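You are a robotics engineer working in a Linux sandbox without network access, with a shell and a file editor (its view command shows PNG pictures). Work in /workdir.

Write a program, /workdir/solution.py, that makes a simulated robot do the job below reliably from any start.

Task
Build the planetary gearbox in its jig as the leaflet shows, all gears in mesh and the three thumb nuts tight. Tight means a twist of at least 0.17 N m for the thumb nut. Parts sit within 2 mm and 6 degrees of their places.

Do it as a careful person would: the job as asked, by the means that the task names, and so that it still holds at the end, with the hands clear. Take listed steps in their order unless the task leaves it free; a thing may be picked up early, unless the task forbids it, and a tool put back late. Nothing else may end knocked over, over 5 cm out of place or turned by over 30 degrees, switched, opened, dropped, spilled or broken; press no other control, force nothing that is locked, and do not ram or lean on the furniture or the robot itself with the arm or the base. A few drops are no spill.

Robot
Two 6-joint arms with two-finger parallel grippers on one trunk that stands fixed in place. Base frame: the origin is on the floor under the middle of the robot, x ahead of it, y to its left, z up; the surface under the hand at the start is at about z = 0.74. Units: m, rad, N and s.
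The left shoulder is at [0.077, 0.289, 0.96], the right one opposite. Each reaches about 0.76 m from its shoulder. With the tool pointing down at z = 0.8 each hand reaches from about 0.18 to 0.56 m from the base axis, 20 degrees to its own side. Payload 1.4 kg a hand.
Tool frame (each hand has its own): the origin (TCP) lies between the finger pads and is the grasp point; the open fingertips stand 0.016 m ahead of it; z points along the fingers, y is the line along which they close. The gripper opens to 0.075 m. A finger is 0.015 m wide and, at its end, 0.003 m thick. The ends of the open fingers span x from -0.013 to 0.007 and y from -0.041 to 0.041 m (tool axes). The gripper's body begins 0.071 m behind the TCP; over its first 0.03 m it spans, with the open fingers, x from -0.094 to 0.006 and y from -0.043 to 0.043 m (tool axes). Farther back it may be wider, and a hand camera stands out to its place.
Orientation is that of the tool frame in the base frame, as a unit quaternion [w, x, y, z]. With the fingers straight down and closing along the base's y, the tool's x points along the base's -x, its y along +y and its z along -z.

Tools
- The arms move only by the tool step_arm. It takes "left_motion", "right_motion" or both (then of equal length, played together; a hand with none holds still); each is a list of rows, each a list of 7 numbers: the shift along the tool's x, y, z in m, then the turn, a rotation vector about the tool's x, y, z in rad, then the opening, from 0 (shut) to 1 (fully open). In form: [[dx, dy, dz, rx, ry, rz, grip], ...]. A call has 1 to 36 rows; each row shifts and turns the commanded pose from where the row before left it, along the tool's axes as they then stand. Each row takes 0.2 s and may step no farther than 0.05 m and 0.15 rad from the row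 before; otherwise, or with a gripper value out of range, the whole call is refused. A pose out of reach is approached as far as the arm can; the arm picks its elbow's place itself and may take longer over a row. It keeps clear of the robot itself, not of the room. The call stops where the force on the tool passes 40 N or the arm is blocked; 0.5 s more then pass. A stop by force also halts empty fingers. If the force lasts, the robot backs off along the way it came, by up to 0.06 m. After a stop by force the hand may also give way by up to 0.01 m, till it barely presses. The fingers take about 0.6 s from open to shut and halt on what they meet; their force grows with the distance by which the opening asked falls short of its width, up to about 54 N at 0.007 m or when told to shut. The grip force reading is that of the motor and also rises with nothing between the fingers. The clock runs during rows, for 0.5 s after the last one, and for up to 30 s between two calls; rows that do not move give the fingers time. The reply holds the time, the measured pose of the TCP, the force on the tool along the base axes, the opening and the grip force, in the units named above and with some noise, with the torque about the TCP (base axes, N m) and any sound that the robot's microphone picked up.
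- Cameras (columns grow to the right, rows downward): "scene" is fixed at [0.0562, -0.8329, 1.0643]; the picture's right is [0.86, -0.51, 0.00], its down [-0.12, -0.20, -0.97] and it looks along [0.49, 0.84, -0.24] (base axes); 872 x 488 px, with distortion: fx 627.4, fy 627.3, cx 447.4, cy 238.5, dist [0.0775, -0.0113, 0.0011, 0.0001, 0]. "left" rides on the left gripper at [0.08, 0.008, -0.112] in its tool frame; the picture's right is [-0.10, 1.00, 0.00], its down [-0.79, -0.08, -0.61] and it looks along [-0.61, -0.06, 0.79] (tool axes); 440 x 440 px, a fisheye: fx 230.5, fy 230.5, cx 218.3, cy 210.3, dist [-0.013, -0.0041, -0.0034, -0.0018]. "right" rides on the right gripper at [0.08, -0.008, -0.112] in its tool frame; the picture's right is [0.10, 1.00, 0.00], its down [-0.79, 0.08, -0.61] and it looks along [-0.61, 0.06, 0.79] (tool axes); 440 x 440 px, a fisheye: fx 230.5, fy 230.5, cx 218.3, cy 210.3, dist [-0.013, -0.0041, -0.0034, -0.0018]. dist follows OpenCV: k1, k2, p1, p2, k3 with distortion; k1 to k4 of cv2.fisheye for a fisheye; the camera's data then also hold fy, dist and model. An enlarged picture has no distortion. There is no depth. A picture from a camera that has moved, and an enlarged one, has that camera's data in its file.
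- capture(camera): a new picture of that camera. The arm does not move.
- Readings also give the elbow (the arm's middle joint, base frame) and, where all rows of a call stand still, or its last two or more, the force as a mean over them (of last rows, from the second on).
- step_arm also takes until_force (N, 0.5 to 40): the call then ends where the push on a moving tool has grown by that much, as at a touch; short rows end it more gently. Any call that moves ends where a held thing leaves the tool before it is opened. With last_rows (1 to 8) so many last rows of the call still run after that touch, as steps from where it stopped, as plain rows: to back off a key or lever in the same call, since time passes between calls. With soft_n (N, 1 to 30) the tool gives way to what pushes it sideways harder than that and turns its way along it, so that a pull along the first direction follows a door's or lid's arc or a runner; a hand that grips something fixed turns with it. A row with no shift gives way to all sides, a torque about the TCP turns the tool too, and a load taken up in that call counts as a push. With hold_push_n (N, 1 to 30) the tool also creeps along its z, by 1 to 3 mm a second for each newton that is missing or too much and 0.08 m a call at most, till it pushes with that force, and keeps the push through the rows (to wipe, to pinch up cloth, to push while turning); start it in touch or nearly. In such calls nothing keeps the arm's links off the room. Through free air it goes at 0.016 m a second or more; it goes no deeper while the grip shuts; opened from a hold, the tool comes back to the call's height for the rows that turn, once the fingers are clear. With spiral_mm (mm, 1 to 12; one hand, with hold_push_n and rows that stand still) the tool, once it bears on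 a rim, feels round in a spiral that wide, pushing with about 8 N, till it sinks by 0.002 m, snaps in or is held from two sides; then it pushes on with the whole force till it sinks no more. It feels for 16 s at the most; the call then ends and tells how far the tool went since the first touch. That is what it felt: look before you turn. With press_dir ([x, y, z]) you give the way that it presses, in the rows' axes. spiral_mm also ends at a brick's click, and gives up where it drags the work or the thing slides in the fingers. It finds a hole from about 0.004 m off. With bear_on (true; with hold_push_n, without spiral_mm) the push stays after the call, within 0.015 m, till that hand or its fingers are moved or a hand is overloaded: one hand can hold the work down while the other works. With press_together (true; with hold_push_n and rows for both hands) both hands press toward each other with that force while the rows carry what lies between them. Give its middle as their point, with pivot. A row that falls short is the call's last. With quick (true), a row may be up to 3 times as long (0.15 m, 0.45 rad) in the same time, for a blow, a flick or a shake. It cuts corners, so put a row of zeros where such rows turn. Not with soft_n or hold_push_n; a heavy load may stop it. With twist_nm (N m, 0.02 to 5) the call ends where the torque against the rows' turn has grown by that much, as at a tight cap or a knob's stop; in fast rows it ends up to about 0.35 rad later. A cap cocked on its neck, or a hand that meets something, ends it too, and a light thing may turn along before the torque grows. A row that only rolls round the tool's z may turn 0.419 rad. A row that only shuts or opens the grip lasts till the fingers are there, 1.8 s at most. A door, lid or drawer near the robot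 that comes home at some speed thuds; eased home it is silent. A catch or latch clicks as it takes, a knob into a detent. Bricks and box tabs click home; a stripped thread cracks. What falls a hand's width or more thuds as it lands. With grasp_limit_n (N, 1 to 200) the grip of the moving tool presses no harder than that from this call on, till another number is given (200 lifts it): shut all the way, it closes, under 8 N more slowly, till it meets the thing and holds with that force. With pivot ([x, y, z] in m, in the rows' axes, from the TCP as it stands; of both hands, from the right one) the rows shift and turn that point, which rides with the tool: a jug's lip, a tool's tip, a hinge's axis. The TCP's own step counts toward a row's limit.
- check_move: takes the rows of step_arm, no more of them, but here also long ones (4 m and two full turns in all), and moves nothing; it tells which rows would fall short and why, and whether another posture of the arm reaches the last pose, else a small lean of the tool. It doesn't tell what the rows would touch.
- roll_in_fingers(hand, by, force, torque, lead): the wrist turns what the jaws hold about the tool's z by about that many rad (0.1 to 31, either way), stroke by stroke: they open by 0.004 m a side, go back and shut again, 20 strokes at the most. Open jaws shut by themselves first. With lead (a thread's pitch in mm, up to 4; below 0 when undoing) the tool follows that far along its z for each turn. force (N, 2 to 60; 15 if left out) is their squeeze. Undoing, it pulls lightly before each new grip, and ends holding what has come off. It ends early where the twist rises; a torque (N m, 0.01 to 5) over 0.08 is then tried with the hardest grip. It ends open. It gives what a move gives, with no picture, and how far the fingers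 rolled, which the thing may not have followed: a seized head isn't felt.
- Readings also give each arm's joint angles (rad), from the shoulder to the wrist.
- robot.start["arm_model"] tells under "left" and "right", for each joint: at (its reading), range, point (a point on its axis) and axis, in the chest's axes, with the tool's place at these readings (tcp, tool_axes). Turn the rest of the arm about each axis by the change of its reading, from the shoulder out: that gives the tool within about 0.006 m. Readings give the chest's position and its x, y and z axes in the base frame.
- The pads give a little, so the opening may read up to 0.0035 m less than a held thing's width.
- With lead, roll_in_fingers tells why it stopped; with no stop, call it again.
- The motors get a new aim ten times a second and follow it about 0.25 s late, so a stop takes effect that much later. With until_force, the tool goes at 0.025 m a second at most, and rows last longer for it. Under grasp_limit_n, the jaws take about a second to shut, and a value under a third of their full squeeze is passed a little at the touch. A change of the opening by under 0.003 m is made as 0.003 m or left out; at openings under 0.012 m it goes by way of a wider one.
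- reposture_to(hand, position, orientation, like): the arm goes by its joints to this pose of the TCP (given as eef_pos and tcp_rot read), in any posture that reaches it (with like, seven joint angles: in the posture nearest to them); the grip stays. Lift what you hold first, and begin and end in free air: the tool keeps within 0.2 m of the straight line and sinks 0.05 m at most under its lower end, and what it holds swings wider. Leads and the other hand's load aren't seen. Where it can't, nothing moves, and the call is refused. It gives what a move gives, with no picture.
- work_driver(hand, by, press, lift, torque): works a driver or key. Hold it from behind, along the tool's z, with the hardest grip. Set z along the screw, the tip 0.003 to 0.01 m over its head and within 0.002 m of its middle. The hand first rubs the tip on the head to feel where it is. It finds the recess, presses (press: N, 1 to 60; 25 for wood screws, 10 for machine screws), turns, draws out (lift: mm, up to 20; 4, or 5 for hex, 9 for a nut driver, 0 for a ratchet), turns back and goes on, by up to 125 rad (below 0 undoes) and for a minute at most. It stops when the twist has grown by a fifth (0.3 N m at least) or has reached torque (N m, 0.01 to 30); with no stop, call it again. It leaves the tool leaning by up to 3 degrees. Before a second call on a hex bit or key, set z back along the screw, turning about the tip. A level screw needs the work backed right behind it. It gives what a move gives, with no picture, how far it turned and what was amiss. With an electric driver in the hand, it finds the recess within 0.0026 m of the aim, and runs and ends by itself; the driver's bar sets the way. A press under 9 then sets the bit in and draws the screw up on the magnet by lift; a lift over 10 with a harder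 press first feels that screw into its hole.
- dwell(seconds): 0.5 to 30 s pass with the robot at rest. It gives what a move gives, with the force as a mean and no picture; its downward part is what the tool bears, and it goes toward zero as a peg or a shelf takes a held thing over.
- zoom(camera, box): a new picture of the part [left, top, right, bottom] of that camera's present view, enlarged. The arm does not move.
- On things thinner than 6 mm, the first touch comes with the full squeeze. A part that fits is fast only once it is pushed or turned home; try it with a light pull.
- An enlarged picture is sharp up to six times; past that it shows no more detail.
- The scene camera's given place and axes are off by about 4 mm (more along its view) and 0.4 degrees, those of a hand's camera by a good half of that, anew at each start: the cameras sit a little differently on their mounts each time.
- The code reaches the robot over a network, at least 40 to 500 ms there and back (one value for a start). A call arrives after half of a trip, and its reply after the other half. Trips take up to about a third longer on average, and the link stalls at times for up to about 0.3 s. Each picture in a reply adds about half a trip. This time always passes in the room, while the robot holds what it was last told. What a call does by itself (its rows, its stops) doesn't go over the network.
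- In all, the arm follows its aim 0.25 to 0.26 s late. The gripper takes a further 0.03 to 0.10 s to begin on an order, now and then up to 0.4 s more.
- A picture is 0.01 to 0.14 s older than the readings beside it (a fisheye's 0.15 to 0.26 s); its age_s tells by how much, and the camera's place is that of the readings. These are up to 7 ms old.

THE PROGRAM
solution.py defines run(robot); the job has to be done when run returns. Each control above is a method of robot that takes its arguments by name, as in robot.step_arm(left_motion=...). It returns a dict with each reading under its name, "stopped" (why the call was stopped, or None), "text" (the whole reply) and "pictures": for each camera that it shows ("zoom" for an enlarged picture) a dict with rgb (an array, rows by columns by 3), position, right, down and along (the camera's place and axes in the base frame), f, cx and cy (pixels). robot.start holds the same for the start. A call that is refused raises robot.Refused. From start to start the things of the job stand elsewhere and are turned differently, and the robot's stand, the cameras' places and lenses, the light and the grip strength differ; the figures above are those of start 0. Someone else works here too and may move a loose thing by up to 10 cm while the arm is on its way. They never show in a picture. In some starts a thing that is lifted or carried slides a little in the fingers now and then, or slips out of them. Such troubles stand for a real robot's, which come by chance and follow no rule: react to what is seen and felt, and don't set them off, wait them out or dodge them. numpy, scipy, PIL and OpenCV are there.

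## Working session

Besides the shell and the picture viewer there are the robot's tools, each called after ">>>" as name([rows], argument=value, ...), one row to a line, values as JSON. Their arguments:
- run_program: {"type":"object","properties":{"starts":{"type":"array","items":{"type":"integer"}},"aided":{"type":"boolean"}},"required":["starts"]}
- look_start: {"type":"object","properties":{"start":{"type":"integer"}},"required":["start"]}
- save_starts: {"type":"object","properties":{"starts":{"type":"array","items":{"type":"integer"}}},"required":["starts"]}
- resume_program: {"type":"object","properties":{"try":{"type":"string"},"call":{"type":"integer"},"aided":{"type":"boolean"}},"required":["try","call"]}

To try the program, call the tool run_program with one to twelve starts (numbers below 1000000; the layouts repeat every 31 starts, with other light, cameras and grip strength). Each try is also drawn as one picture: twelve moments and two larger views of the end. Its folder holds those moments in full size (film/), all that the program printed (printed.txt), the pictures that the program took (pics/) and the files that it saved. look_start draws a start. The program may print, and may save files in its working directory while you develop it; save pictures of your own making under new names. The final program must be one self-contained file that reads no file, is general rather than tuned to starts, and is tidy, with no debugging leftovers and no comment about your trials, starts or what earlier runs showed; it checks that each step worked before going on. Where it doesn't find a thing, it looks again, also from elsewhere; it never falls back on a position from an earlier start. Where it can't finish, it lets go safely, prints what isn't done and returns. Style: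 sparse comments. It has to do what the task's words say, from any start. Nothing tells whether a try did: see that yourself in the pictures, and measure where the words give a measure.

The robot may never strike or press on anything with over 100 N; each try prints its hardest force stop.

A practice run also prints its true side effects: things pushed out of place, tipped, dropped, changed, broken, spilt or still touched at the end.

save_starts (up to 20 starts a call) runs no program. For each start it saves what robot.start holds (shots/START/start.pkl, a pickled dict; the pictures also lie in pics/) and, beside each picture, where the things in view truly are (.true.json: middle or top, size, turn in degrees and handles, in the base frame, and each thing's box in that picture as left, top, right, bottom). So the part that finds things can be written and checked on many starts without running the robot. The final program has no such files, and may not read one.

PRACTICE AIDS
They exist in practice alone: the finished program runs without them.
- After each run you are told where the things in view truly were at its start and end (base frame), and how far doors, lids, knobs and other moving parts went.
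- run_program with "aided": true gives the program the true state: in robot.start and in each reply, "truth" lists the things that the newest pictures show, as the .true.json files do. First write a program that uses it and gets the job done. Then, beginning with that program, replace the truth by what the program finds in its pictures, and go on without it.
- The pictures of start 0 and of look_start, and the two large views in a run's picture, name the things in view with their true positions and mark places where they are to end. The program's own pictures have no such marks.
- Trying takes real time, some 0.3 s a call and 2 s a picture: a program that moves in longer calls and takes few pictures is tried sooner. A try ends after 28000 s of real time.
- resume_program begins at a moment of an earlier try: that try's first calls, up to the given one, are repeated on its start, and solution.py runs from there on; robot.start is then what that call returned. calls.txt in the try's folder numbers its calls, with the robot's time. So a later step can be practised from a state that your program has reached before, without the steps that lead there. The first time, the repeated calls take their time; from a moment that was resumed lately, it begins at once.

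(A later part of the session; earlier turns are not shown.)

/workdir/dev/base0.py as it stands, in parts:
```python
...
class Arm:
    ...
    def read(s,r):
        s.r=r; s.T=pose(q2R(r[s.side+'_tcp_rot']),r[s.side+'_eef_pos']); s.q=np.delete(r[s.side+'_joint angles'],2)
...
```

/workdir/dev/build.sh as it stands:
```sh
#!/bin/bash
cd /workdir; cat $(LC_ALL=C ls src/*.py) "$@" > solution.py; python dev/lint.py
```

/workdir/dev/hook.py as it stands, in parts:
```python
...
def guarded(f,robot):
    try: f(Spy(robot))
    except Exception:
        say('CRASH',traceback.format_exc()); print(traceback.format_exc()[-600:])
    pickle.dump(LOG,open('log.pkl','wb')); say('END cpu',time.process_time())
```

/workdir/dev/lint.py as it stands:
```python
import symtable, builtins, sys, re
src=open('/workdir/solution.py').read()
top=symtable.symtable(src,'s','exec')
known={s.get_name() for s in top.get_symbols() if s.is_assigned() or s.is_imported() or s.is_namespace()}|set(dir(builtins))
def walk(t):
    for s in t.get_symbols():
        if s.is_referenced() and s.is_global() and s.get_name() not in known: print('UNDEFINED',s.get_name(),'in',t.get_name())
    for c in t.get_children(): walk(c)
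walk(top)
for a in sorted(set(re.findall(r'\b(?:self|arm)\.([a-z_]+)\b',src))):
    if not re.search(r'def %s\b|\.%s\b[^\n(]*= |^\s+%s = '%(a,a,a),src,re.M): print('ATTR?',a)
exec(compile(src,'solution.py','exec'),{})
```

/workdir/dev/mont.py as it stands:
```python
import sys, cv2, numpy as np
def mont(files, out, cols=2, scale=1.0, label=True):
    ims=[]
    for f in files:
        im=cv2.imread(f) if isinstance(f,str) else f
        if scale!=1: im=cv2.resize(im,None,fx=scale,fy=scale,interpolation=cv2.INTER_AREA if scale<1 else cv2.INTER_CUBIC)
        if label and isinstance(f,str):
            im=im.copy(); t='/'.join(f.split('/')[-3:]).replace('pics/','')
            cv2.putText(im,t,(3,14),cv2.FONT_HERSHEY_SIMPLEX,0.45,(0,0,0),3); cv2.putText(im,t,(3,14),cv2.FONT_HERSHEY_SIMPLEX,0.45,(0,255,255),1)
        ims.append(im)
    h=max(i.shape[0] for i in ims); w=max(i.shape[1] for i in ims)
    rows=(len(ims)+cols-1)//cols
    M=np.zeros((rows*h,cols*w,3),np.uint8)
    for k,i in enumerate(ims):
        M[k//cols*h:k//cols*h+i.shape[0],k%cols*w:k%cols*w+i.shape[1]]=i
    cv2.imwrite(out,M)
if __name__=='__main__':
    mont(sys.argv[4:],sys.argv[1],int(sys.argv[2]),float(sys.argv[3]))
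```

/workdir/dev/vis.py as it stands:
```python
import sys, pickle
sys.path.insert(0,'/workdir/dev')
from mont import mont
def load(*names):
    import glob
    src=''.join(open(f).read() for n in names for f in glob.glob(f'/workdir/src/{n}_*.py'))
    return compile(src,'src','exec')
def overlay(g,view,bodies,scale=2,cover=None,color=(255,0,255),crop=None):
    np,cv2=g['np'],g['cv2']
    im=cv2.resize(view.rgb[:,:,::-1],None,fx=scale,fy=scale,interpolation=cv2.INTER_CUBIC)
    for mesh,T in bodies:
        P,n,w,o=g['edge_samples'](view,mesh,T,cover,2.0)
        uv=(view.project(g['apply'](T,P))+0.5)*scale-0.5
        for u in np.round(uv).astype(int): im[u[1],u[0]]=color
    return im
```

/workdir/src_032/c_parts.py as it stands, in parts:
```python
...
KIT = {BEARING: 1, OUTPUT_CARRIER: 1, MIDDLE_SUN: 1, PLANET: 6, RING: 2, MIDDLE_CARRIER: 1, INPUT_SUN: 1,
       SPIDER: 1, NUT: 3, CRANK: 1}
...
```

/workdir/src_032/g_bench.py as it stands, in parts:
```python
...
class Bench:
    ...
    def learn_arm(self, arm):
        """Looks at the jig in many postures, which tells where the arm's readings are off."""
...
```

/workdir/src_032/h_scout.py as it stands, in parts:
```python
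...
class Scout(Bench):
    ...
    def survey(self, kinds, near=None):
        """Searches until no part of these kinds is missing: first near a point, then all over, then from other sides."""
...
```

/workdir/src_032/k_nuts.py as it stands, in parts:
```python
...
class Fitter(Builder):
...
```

View /workdir/dev/a.png

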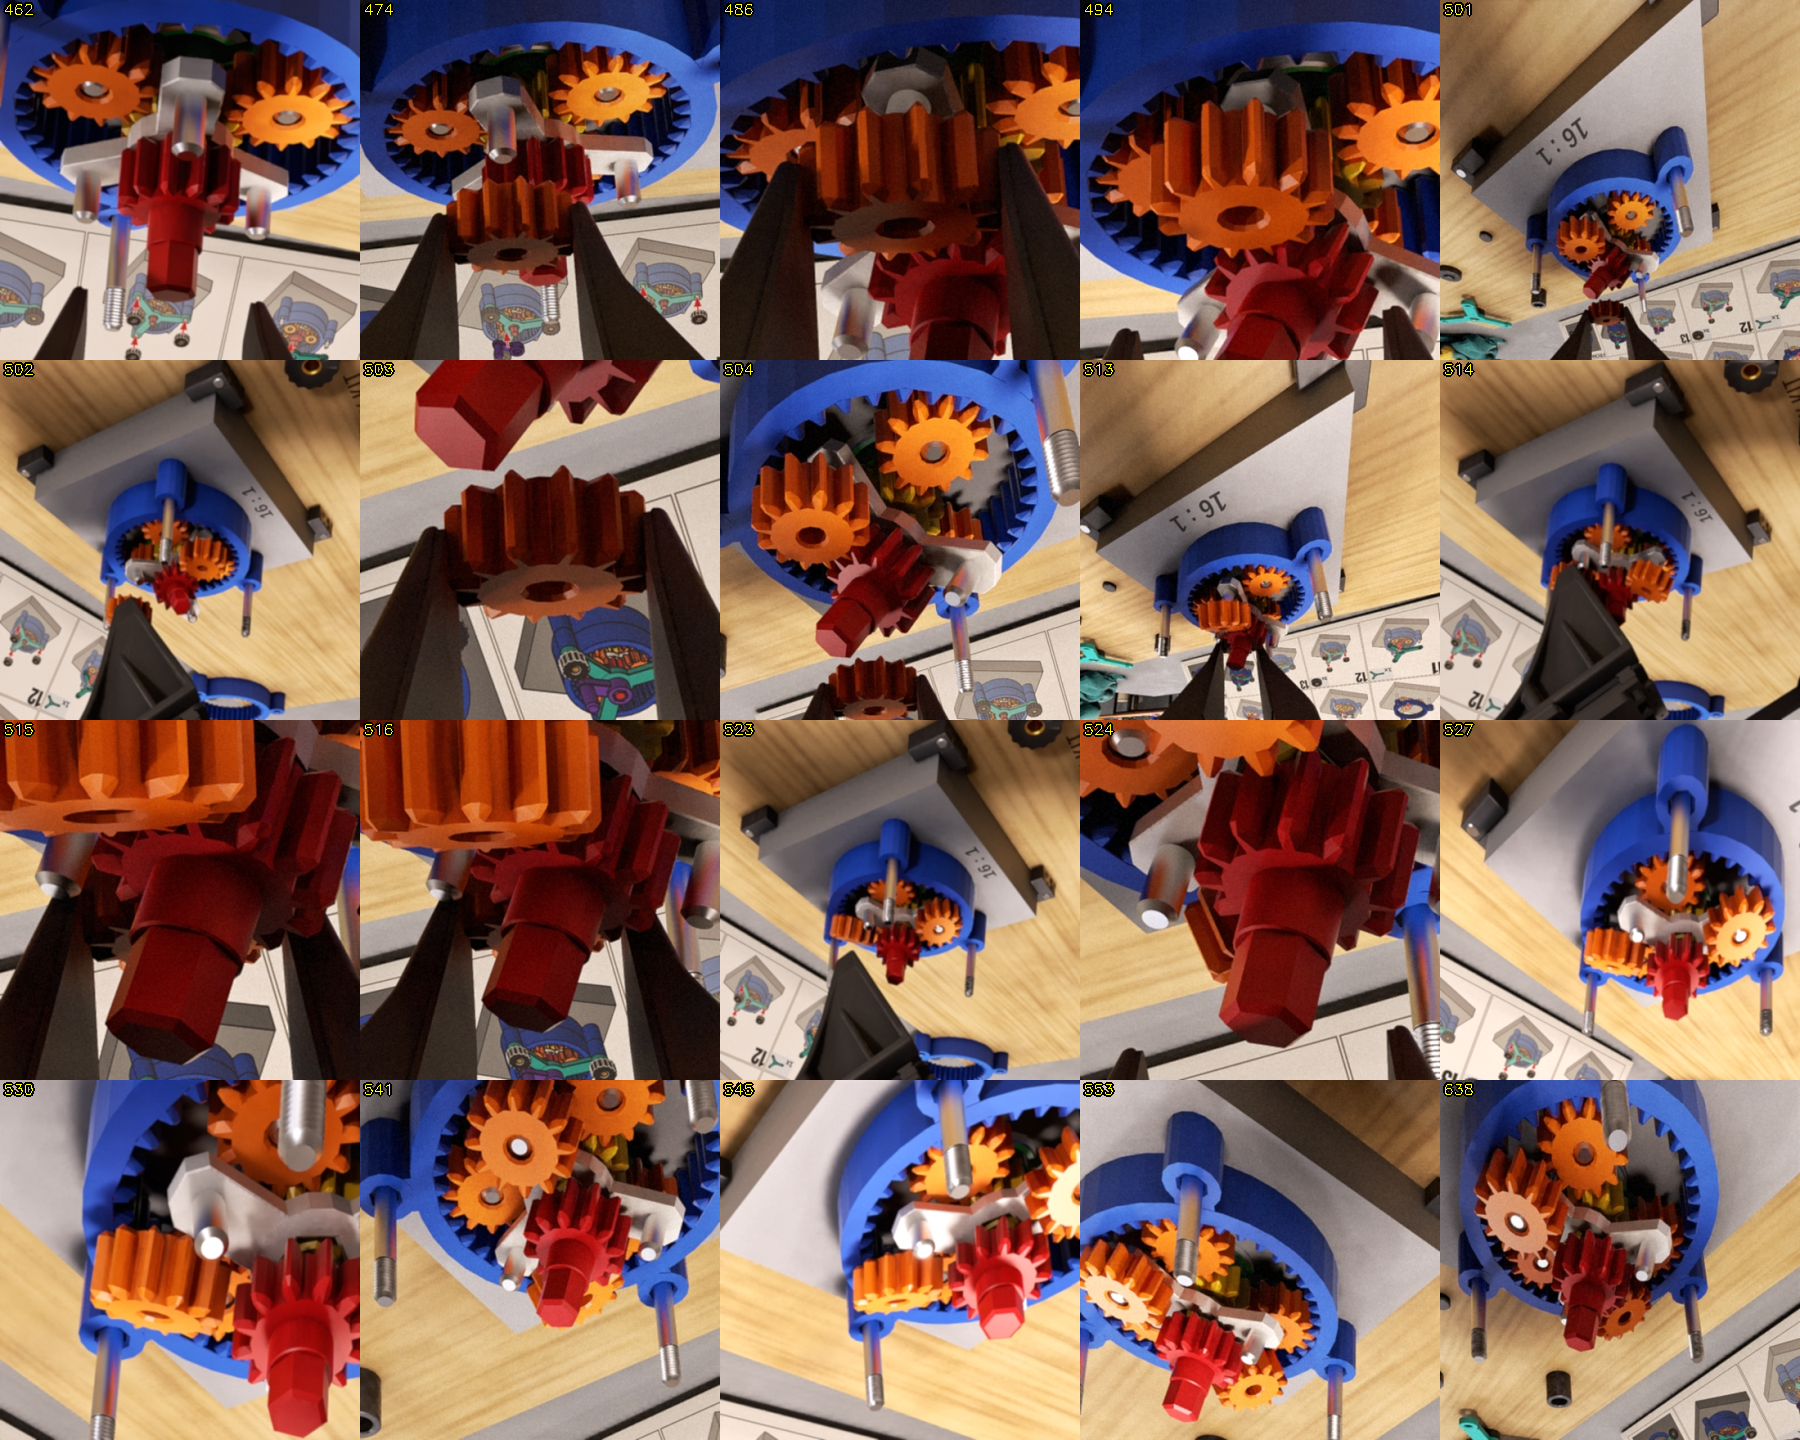

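```bash
cd /workdir; sed -n 150,260p dev/hook.py; cat dev/feas.py | head -60; cat > dev/t50.py <<'EOF'
import glob,re,pickle,numpy as np,sys
for d in sorted(glob.glob('runs/029_*')+glob.glob('runs/030_*')+glob.glob('runs/031_*')+glob.glob('runs/027_*')):
    try: S=pickle.load(open(d+'/state_9.pkl','rb'))
    except Exception: continue
    y={n:np.degrees(np.arctan2(T[1,0],T[0,0])) for n,T in S['built']}
    if 'middle carrier' not in y: continue
    rel=(y['middle carrier']-y['output carrier']+60)%120-60
    L=open(d+'/trace.txt').read()
    a=L.find('CHECKPOINT 9 '); b=L.find('CHECKPOINT 12 '); seg=L[a:b if b>0 else None]
    tilts=[float(m) for m in re.findall(r'TRUE middle carrier .* tilt ([\d.]+)',seg)]
    ts=[float(m) for m in re.findall(r'^\[ *([\d.]+)',seg,re.M)]
    print(d[5:],'rel %3.0f'%rel,'max tilt %4.1f'%max(tilts,default=0),'dur %3.0f'%(ts[-1]-ts[0]),'offcourse',seg.count('OFF COURSE'),'done' if b>0 else 'FAIL')
EOF
python dev/t50.py | sort -k3 -n | awk '{r=$3<0?-$3:$3; print r, $0}' | sort -n | cut -d' ' -f2-
```

```text
    r=o(self,nut); say('SCREW',r.arm.name,'pitch %.0f'%(np.arccos(-r.hold[2,2])/DEG),'range %.0f %.0f'%(r.first/DEG,r.last/DEG),nut.T[:3,3]*1e3); return r
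@wrap_(Bench,'fit_jig')
def _(o,self,arm,view,*a):
    f=o(self,arm,view,*a); n=keep('jig',view,[(BASE,f.T)]+[(p.mesh,f.T@p.T) for p in self.built])
    say('jig v%d'%n,'edge',f.score,'n %d'%f.count,'change',mm6(between(self.jig,f.T))); return f
@wrap_(Bench,'track_jig')
def _(o,self,arm,view):
    del FITS[:]; T=o(self,arm,view); f=next((f for f in FITS if f.T is T),None) or max(FITS,key=lambda f:f.score); n=keep('jig',view,[(BASE,f.T if T is None else T)]+[(p.mesh,(f.T if T is None else T)@p.T) for p in self.built])
    d=None if T is None else mm6(between(self.jig,T))
    say('NO JIG v%d'%n if T is None else 'JIG JUMP v%d'%n if norm(d[:3])>6 else 'jig v%d'%n,'edge',f.score,'n %d'%f.count,'change',d); return T
@wrap_(Handler,'clutch')
def _(o,self,part):
    r=o(self,part); say('CLUTCH',part.kind.name,r[0]); return r
@wrap_(Builder,'review')
def _(o,self,arm,side):
    o(self,arm,side); S=sum(self.stage(),[])
    if S:
        n=keep('review',LASTVIEW[0],[(p.mesh,self.jig@p.T) for p in self.built],jig=self.jig)
        say('review v%d'%n,*['%s %s'%(p.kind.name[:8],fmt(np.r_[p.T[:3,3]*1e3,yaw_of(p.T)/DEG])) for p in S])
@wrap_(Builder,'mesh_error')
def _(o,self):
    e=o(self); say('mesh error',e/DEG); return e
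@wrap_(Handler,'pick')
def _(o,self,arm,part,hold,width):
    T=part.T@hold; say('PICK',part.kind.name,arm.name,'lean %.0f'%(np.arccos(-T[2,2])/DEG),'in part %.0f'%(np.arccos(-abs(hold[2,2]) if part.kind.flips and hold[2,3]<0 else -hold[2,2])/DEG),'tilt %.0f'%(tilt_of(part.T)/DEG),'w',width*1e3,'slack',arm.slack(T))
    try: r=o(self,arm,part,hold,width)
    except Trouble: say(' NOT PICKED','width %.1f'%(arm.width*1e3)); raise
    say(' picked' if r else ' NOT PICKED','width %.1f'%(arm.width*1e3),mm6(between(part.T@hold,arm.pose)),arm.force); return r
@wrap_(Arm,'lower')
def _(o,self,T,*a):
    s=mm6(between(T,self.pose)); h=o(self,T,*a); say(' lower',s,'->',mm6(between(T,self.pose)),'F',self.force); return h
@wrap_(Builder,'wiggle')
def _(o,self,arm,P,r):
    o(self,arm,P,r); say(' WIGGLE',r*1e3,mm6(between(P@inv(arm.in_hand),arm.pose)),'F',arm.force)
@wrap_(Builder,'choose')
def _(o,self,arm,step,*a):
    g,d=o(self,arm,step,*a); T=self.jig@g@inv(arm.in_hand)
    say(' goal',np.r_[g[:3,3]*1e3,yaw_of(step.kind.upward(g))/DEG],'drop',d*1e3,'lean %.0f'%(np.arccos(-T[2,2])/DEG),'slack',arm.slack(T)); return g,d
@wrap_(Builder,'confirm')
def _(o,self,arm,step,part,goal):
    r=o(self,arm,step,part,goal); T=nearest_twin(part.kind,inv(self.jig)@PLACED[0],goal)
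    say('PLACED' if r else 'MISPLACED',part.kind.name,mm6(between(goal,T))); return r
PLACED=[None]
@wrap_(Handler,'placed')
def _(o,*a):
    PLACED[0]=o(*a); return PLACED[0]
@wrap_(Handler,'set_down')
def _(o,self,arm,*a):
    say('SET DOWN',arm.load.kind.name); return o(self,arm,*a)
@wrap_(Handler,'release')
def _(o,self,arm):
    say(' release tilt %.0f'%(tilt_of(arm.load.kind.upward(arm.pose@arm.in_hand))/DEG),'lean %.0f'%(np.arccos(-arm.pose[2,2])/DEG)); return o(self,arm)
@wrap_(Fitter,'attempt')
def _(o,self,step,*a):
    if NOW[0]>4500: raise Defeat('dev time cap')
    try: return o(self,step,*a)
    except Trouble as e: say('TROUBLE',e); raise
    except ValueError: say('CRASH caught',traceback.format_exc()); raise
@wrap_(Fitter,'gauge')
def _(o,self,arm,nut):
    r=o(self,arm,nut); b=max(FITS[-6:],key=lambda f:f.score); n=keep('nut',LASTVIEW[0],[(NUT.mesh,b.T)],jig=self.jig); T=inv(self.jig)@b.T
    say('NUT v%d'%n,b.score,'z %.2f'%(T[2,3]*1e3),(T-nut.T)[:2,3]*1e3,'tilt %.1f'%(tilt_of(T)/DEG),'jig',self.jig[:2,3]*1e3); return r
@wrap_(Builder,'put_in')
def _(o,self,step):
    i=len(self.built); say('=== STEP',i,step.kind.name); o(self,step); checkpoint(self,str(i))
@wrap_(Scout,'survey')
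def _(o,self,kinds,near=None):
    say('SURVEY',[k.name for k in kinds] if kinds is not KIT else 'all'); o(self,kinds,near); say('lacking',[(k.name,self.lacking(k)) for k in KIT if self.lacking(k)])
    if kinds is KIT: checkpoint(self,'s')
real_run=run
def guarded(f,robot):
    try: f(Spy(robot))
    except Exception:
        say('CRASH',traceback.format_exc()); print(traceback.format_exc()[-600:])
    pickle.dump(LOG,open('log.pkl','wb')); say('END cpu',time.process_time())
# python dev/feas.py STATE kind n : feasibility of grasps for random resting poses
import sys,pickle,time; sys.path.insert(0,'/workdir/dev')
from vis import load
exec(load('a','b','c','d','dd','e','f','g','h','i','j','k'))
from scipy.spatial import ConvexHull
KINDS={k.name:k for k in KIT}
class R0:
    Refused=Exception
def bench(path):
    S=pickle.load(open('/workdir/runs/'+path,'rb')); r=R0(); r.start=S['start']; b=Fitter(r); b.jig=S['jig']; b.lay_ground(); b.clutter=S['clutter']
    b.loose=[Part(KINDS[n],T) for n,T in S['loose']]; b.built=[Part(KINDS[n],T) for n,T in S.get('built',[])]
    for k,a in enumerate(b.arms): a.errors,a.seat,a.given_mount,a.lens=S['arms'][k]
    return b
def stable(kind):
    P=kind.mesh.points; H=ConvexHull(P); c=kind.cloud.mean(0); out=[]
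    for eq,tri in zip(H.equations,H.simplices):
        n=eq[:3]; foot=c-n*(n@c+eq[3]); A=P[tri]; w=np.linalg.lstsq(np.vstack([A.T,np.ones(3)*0.01]),np.r_[foot,0.01],rcond=None)[0]
        if w.min()>-0.02:
            R=aligning(n,-EZ); t=round(tilt_of(pose(R))/DEG/6)
            if t not in [o[0] for o in out]: out.append((t,R))
    return [R for t,R in sorted(out,key=lambda o:o[0])]
if __name__=='__main__':
    b=bench(sys.argv[1]); kind=KINDS[sys.argv[2]]; step=next(s for s in STEPS[len(b.built):] if s.kind is kind); rng=np.random.default_rng(1)
    t=time.time(); g=grasps_of(kind); print(len(g.T),'grasps %.1fs'%(time.time()-t))
    part=[p for p in b.loose if p.kind is kind][0]; t=time.time(); placing=b.placing(step); plan=lambda p:b.best_grasp(p,placing); r=plan(part); print('as it lies: %.1f'%r[0],r[1].name,'w',r[4],'lean %.0f'%(np.arccos(-(part.T@r[3])[2,2])/DEG),'%.1fs'%(time.time()-t))
    b.loose.remove(part); rel=b.relief(); u0,u1,v0,v1=map(float,sys.argv[4:8]) if len(sys.argv)>4 else (-0.2,0.15,-0.35,0.35)
    for R in stable(kind):
        res=[]
        while len(res)<int(sys.argv[3]):
            at=apply(b.jig,np.array([rng.uniform(u0,u1),rng.uniform(v0,v1),0])); RR=about(EZ,rng.uniform(0,7))@R
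            T=pose(RR,at-RR@kind.mesh.middle); P=apply(T,kind.cloud); lift=(rel.heights[Relief.cells(P)]-P[:,2]).max(); T=raised(T,lift)
            if apply(T,kind.cloud)[:,2].min()>BOARD+0.001 or np.ptp(b.ground[Relief.cells(P)])>0.001: continue
            p=Part(kind,T); c=plan(p)[0]; ar=b.relief(extra=[p]); a=min(b.pick_costs(arm,p,ar)[0].min() for arm in b.arms)
            res.append('%s'%('D' if c<DIRECT else 'd' if np.isfinite(c) else 'r' if np.isfinite(a) else 'X(%.0f,%.0f)'%tuple(apply(inv(b.jig),at)[:2]*1e3)))
        print('tilt %.0f'%(tilt_of(pose(R))/DEG),' '.join(res))
027_start126 rel   1 max tilt  1.0 dur 236 offcourse 0 done
030_start184 rel   1 max tilt  0.0 dur 280 offcourse 1 done
031_start237 rel   1 max tilt  0.0 dur 228 offcourse 0 done
029_start165 rel   2 max tilt  3.0 dur 220 offcourse 0 done
031_start232 rel  -2 max tilt  9.0 dur 145 offcourse 0 done
031_start245 rel  -2 max tilt  0.0 dur 139 offcourse 1 done
031_start247 rel   3 max tilt  0.0 dur 141 offcourse 0 done
029_start173 rel  -5 max tilt  0.0 dur  89 offcourse 0 done
027_start153 rel   6 max tilt  0.0 dur 314 offcourse 4 done
027_start146 rel   7 max tilt  0.0 dur 242 offcourse 0 done
027_start154 rel   7 max tilt  0.0 dur 203 offcourse 1 done
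031_start226 rel  -7 max tilt  0.0 dur 188 offcourse 4 done
027_start144 rel   8 max tilt  3.0 dur 158 offcourse 0 done
029_start164 rel  -8 max tilt  4.0 dur 229 offcourse 0 done
031_start239 rel  10 max tilt  0.0 dur 319 offcourse 0 done
029_start170 rel  11 max tilt  0.0 dur 129 offcourse 1 done
031_start223 rel -11 max tilt  0.0 dur 188 offcourse 0 done
027_start152 rel  19 max tilt  3.0 dur 134 offcourse 0 done
030_start192 rel  21 max tilt  0.0 dur 3098 offcourse 0 FAIL
031_start230 rel  22 max tilt  4.0 dur 163 offcourse 0 done
030_start209 rel  25 max tilt 13.0 dur 158 offcourse 2 done
031_start246 rel -25 max tilt  0.0 dur 164 offcourse 0 done
029_start181 rel -29 max tilt 17.0 dur 177 offcourse 1 done
030_start205 rel -29 max tilt  0.0 dur 129 offcourse 0 done
027_start151 rel -30 max tilt  0.0 dur 142 offcourse 0 done
030_start212 rel  30 max tilt  0.0 dur 163 offcourse 0 done
027_start142 rel  31 max tilt  0.0 dur 118 offcourse 0 done
029_start183 rel  31 max tilt  0.0 dur 171 offcourse 0 done
027_start143 rel -33 max tilt  3.0 dur 122 offcourse 1 done
031_start243 rel  33 max tilt  3.0 dur 194 offcourse 0 done
030_start197 rel  34 max tilt  1.0 dur 205 offcourse 0 done
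030_start213 rel -34 max tilt  1.0 dur 124 offcourse 0 done
030_start187 rel  35 max tilt  0.0 dur 123 offcourse 0 done
030_start216 rel -35 max tilt 11.0 dur 103 offcourse 0 FAIL
027_start150 rel  37 max tilt  0.0 dur 180 offcourse 1 done
031_start225 rel -39 max tilt  6.0 dur 111 offcourse 0 done
029_start163 rel  44 max tilt  1.0 dur 262 offcourse 0 done
031_start222 rel  47 max tilt  0.0 dur 164 offcourse 0 done
030_start183 rel  52 max tilt  0.0 dur 294 offcourse 5 done
029_start155 rel  56 max tilt 27.0 dur 190 offcourse 1 done
027_start132 rel  57 max tilt  0.0 dur 199 offcourse 1 done
027_start124 rel  58 max tilt  0.0 dur 143 offcourse 0 done
030_start189 rel -59 max tilt  0.0 dur 107 offcourse 0 done
029_start160 rel -60 max tilt  8.0 dur 238 offcourse 0 done
029_start180 rel  60 max tilt  0.0 dur 117 offcourse 0 done
```

```bash
cd /workdir; cat > dev/exp10.py <<'EOF'
def main(robot):
    b=Fitter(robot)
    for arm in b.arms: b.learn_arm(arm)
    b.survey(KIT)
def run(robot): guarded(main,robot)
EOF
dev/build.sh dev/hook.py dev/exp10.py
```

```text
ATTR? told
```

>>> run_program(starts=[250,253,256], aided=true)

```text
start 250: the program ran to its end; ended at 127 s after 87 calls; force stops 0; side effects: none; picture: runs/033_start250/film.png
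truly, at the start (base frame, m): output bearing middle [0.407, -0.267, 0.758], turned 76.0 degrees; output carrier middle [0.518, -0.129, 0.774], turned -78.0 degrees; middle carrier middle [0.43, -0.177, 0.77], turned -110.0 degrees; middle sun gear middle [0.271, -0.074, 0.75], turned 121.0 degrees; input sun gear middle [0.408, -0.38, 0.751], turned 130.0 degrees; planet gear middle [0.294, 0.256, 0.753], turned 105.0 degrees; planet gear middle [0.356, 0.185, 0.76], turned -103.0 degrees; planet gear middle [0.307, 0.124, 0.76], turned -95.0 degrees; planet gear middle [0.353, 0.266, 0.76], turned -83.0 degrees; planet gear middle [0.4, 0.269, 0.76], turned -103.0 degrees; planet gear middle [0.345, 0.365, 0.76], turned 123.0 degrees; ring gear middle [0.505, 0.331, 0.764], turned -129.0 degrees; ring gear middle [0.506, 0.169, 0.764], turned -94.0 degrees; gearbox spider middle [0.513, -0.258, 0.767], turned -82.0 degrees; hand crank middle [0.304, 0.002, 0.768], turned -55.0 degrees; thumb nut middle [0.322, -0.211, 0.761], turned 3.0 degrees
truly, at the end (base frame, m): output bearing middle [0.407, -0.267, 0.758], turned 76.0 degrees; output carrier middle [0.518, -0.129, 0.774], turned -78.0 degrees; middle carrier middle [0.43, -0.177, 0.77], turned -110.0 degrees; middle sun gear middle [0.271, -0.074, 0.75], turned 121.0 degrees; input sun gear middle [0.408, -0.38, 0.751], turned 130.0 degrees; planet gear middle [0.294, 0.256, 0.753], turned 105.0 degrees; planet gear middle [0.356, 0.185, 0.76], turned -103.0 degrees; planet gear middle [0.307, 0.124, 0.76], turned -95.0 degrees; planet gear middle [0.353, 0.266, 0.76], turned -83.0 degrees; planet gear middle [0.4, 0.269, 0.76], turned -103.0 degrees; planet gear middle [0.345, 0.365, 0.76], turned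 123.0 degrees; ring gear middle [0.505, 0.331, 0.764], turned -129.0 degrees; ring gear middle [0.506, 0.169, 0.764], turned -94.0 degrees; gearbox spider middle [0.513, -0.258, 0.767], turned -82.0 degrees; hand crank middle [0.304, 0.002, 0.768], turned -55.0 degrees; thumb nut middle [0.322, -0.211, 0.761], turned 3.0 degrees

start 253: the program ran to its end; ended at 122 s after 92 calls; force stops 0; side effects: none; picture: runs/033_start253/film.png
truly, at the start (base frame, m): output bearing middle [0.469, -0.159, 0.758], turned 144.0 degrees; output carrier middle [0.685, -0.109, 0.772], turned 34.0 degrees; middle carrier middle [0.58, -0.177, 0.77], turned -110.0 degrees; middle sun gear middle [0.418, -0.28, 0.75], turned -158.0 degrees; input sun gear middle [0.486, 0.08, 0.77], turned -121.0 degrees; planet gear middle [0.448, 0.235, 0.754], turned -28.0 degrees; planet gear middle [0.553, 0.166, 0.76], turned -86.0 degrees; planet gear middle [0.597, 0.366, 0.76], turned -101.0 degrees; planet gear middle [0.52, 0.275, 0.76], turned -23.0 degrees; planet gear middle [0.524, 0.393, 0.746], turned 166.0 degrees; planet gear middle [0.466, 0.377, 0.754], turned 90.0 degrees; ring gear middle [0.723, 0.301, 0.764], turned -174.0 degrees; ring gear middle [0.656, 0.169, 0.764], turned -94.0 degrees; gearbox spider middle [0.663, -0.258, 0.767], turned -82.0 degrees; hand crank middle [0.535, -0.295, 0.768], turned 116.0 degrees; thumb nut middle [0.462, 0.015, 0.761], turned -59.0 degrees
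truly, at the end (base frame, m): output bearing middle [0.469, -0.159, 0.758], turned 144.0 degrees; output carrier middle [0.685, -0.109, 0.772], turned 34.0 degrees; middle carrier middle [0.58, -0.177, 0.77], turned -110.0 degrees; middle sun gear middle [0.418, -0.28, 0.75], turned -158.0 degrees; input sun gear middle [0.486, 0.08, 0.77], turned -121.0 degrees; planet gear middle [0.448, 0.235, 0.754], turned -28.0 degrees; planet gear middle [0.553, 0.166, 0.76], turned -86.0 degrees; planet gear middle [0.597, 0.366, 0.76], turned -101.0 degrees; planet gear middle [0.52, 0.275, 0.76], turned -23.0 degrees; planet gear middle [0.524, 0.393, 0.746], turned 166.0 degrees; planet gear middle [0.466, 0.377, 0.754], turned 90.0 degrees; ring gear middle [0.723, 0.301, 0.764], turned -174.0 degrees; ring gear middle [0.656, 0.169, 0.764], turned -94.0 degrees; gearbox spider middle [0.663, -0.258, 0.767], turned -82.0 degrees; hand crank middle [0.535, -0.295, 0.768], turned 116.0 degrees; thumb nut middle [0.462, 0.015, 0.761], turned -59.0 degrees

start 256: the program ran to its end; ended at 117 s after 77 calls; force stops 0; side effects: none; picture: runs/033_start256/film.png
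truly, at the start (base frame, m): output bearing middle [0.515, -0.092, 0.758], turned -90.0 degrees; output carrier middle [0.658, -0.135, 0.772], turned 1.0 degrees; middle carrier middle [0.53, -0.177, 0.77], turned -110.0 degrees; middle sun gear middle [0.421, -0.104, 0.768], turned 174.0 degrees; input sun gear middle [0.464, -0.157, 0.77], turned 11.0 degrees; planet gear middle [0.439, 0.104, 0.76], turned -96.0 degrees; planet gear middle [0.411, 0.274, 0.76], turned -39.0 degrees; planet gear middle [0.498, 0.367, 0.76], turned -92.0 degrees; planet gear middle [0.412, 0.39, 0.746], turned -18.0 degrees; planet gear middle [0.393, -0.001, 0.753], turned 91.0 degrees; planet gear middle [0.429, 0.206, 0.76], turned -178.0 degrees; ring gear middle [0.66, 0.362, 0.76], turned -61.0 degrees; ring gear middle [0.614, 0.194, 0.764], turned -148.0 degrees; gearbox spider middle [0.613, -0.258, 0.767], turned -82.0 degrees; hand crank middle [0.371, -0.27, 0.749], turned -99.0 degrees; thumb nut middle [0.395, -0.054, 0.75], turned -29.0 degrees
truly, at the end (base frame, m): output bearing middle [0.515, -0.092, 0.758], turned -90.0 degrees; output carrier middle [0.658, -0.135, 0.772], turned 1.0 degrees; middle carrier middle [0.53, -0.177, 0.77], turned -110.0 degrees; middle sun gear middle [0.421, -0.104, 0.768], turned 174.0 degrees; input sun gear middle [0.464, -0.157, 0.77], turned 11.0 degrees; planet gear middle [0.439, 0.104, 0.76], turned -96.0 degrees; planet gear middle [0.411, 0.274, 0.76], turned -39.0 degrees; planet gear middle [0.498, 0.367, 0.76], turned -92.0 degrees; planet gear middle [0.412, 0.39, 0.746], turned -18.0 degrees; planet gear middle [0.393, -0.001, 0.753], turned 91.0 degrees; planet gear middle [0.429, 0.206, 0.76], turned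 -178.0 degrees; ring gear middle [0.66, 0.362, 0.76], turned -61.0 degrees; ring gear middle [0.614, 0.194, 0.764], turned -148.0 degrees; gearbox spider middle [0.613, -0.258, 0.767], turned -82.0 degrees; hand crank middle [0.371, -0.27, 0.749], turned -99.0 degrees; thumb nut middle [0.395, -0.054, 0.75], turned -29.0 degrees
```

```bash
cd /workdir; cat > dev/p2c.py <<'EOF'
import sys,glob,os
run=sys.argv[1]; pics=sorted(int(os.path.basename(f).split('_')[0]) for f in glob.glob(run+'/pics/*_zoom.png'))
calls=[l.split() for l in open(run+'/calls.txt') if 'zoom' in l]
for p,c in zip(pics,calls):
    if int(sys.argv[2])<=p<=int(sys.argv[3]): print('pic',p,'call',c[0],c[1],end='; ')
print()
EOF
python dev/p2c.py runs/032_start250 180 212; python dev/p2c.py runs/032_start253 470 505; python dev/p2c.py runs/032_start256 112 142; cat dev/ed.py; grep -n "" runs/033_start250/trace.txt | tail -4; cat dev/fn.sh; cat dev/vis.py | head -40
```

```text
pic 182 call 152 231.8; pic 183 call 153 232.2; pic 184 call 154 232.5; pic 185 call 155 233.2; pic 199 call 168 251.1; pic 200 call 169 251.8; pic 201 call 170 252.4; pic 203 call 172 255.5; pic 204 call 173 256.2; pic 206 call 174 256.9; pic 208 call 176 261.4; pic 209 call 177 261.6; pic 210 call 178 262.3; pic 211 call 179 263.0; 
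pic 471 call 426 572.0; pic 472 call 427 572.4; pic 473 call 428 572.7; pic 474 call 429 573.3; pic 484 call 439 582.1; pic 485 call 440 582.5; pic 486 call 441 582.8; pic 492 call 446 588.3; pic 493 call 447 588.7; pic 494 call 448 589.0; pic 496 call 450 594.3; pic 501 call 455 604.0; pic 502 call 456 604.3; pic 503 call 457 604.6; pic 504 call 458 605.2; 
pic 114 call 92 140.5; pic 115 call 93 140.9; pic 116 call 94 141.3; pic 122 call 100 146.6; pic 123 call 101 147.0; pic 124 call 102 147.4; pic 130 call 107 153.7; pic 131 call 108 154.0; pic 132 call 109 154.4; pic 136 call 112 162.1; pic 137 call 113 162.3; pic 138 call 114 162.7; pic 139 call 115 163.1; pic 141 call 117 166.3; pic 142 call 118 166.7; 
def ed(path,*pairs):
    path='/workdir/'+path; s=open(path).read()
    for a,b in zip(pairs[::2],pairs[1::2]):
        assert s.count(a)==1,(path,s.count(a),a[:70])
        s=s.replace(a,b)
    open(path,'w').write(s)
57:[ 126.7 #87 r160] scan v56 [-110.0 330.0 -18.0]
58:[ 126.7 #87 r160] lacking []
59:[ 126.7 #87 r160] CHECKPOINT s 87
60:[ 126.7 #87 r160] END cpu 32.24
show () 
{ 
    sed -E 's/^\[ *([0-9]+\.[0-9]) #([0-9]+) r([0-9]+)\]/\1/; s/ +/ /g; s/thumb nut/nut/; s/STOP stopped in row ([0-9]+) \((left|right) hand\): (.{0,30}).*/STOP r\1 \3/' runs/$1/trace.txt | awk -v a=$2 -v b=$3 '$1>=a && $1<=b' | grep -v -E "TRUE (ring|planet|output|middle|input|hand)| ranged |review${4:+|$4}" | cut -c1-140
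}
import sys, pickle
sys.path.insert(0,'/workdir/dev')
from mont import mont
def load(*names):
    import glob
    src=''.join(open(f).read() for n in names for f in glob.glob(f'/workdir/src/{n}_*.py'))
    return compile(src,'src','exec')
def overlay(g,view,bodies,scale=2,cover=None,color=(255,0,255),crop=None):
    np,cv2=g['np'],g['cv2']
    im=cv2.resize(view.rgb[:,:,::-1],None,fx=scale,fy=scale,interpolation=cv2.INTER_CUBIC)
    for mesh,T in bodies:
        P,n,w,o=g['edge_samples'](view,mesh,T,cover,2.0)
        uv=(view.project(g['apply'](T,P))+0.5)*scale-0.5
        for u in np.round(uv).astype(int): im[u[1],u[0]]=color
    return im
```

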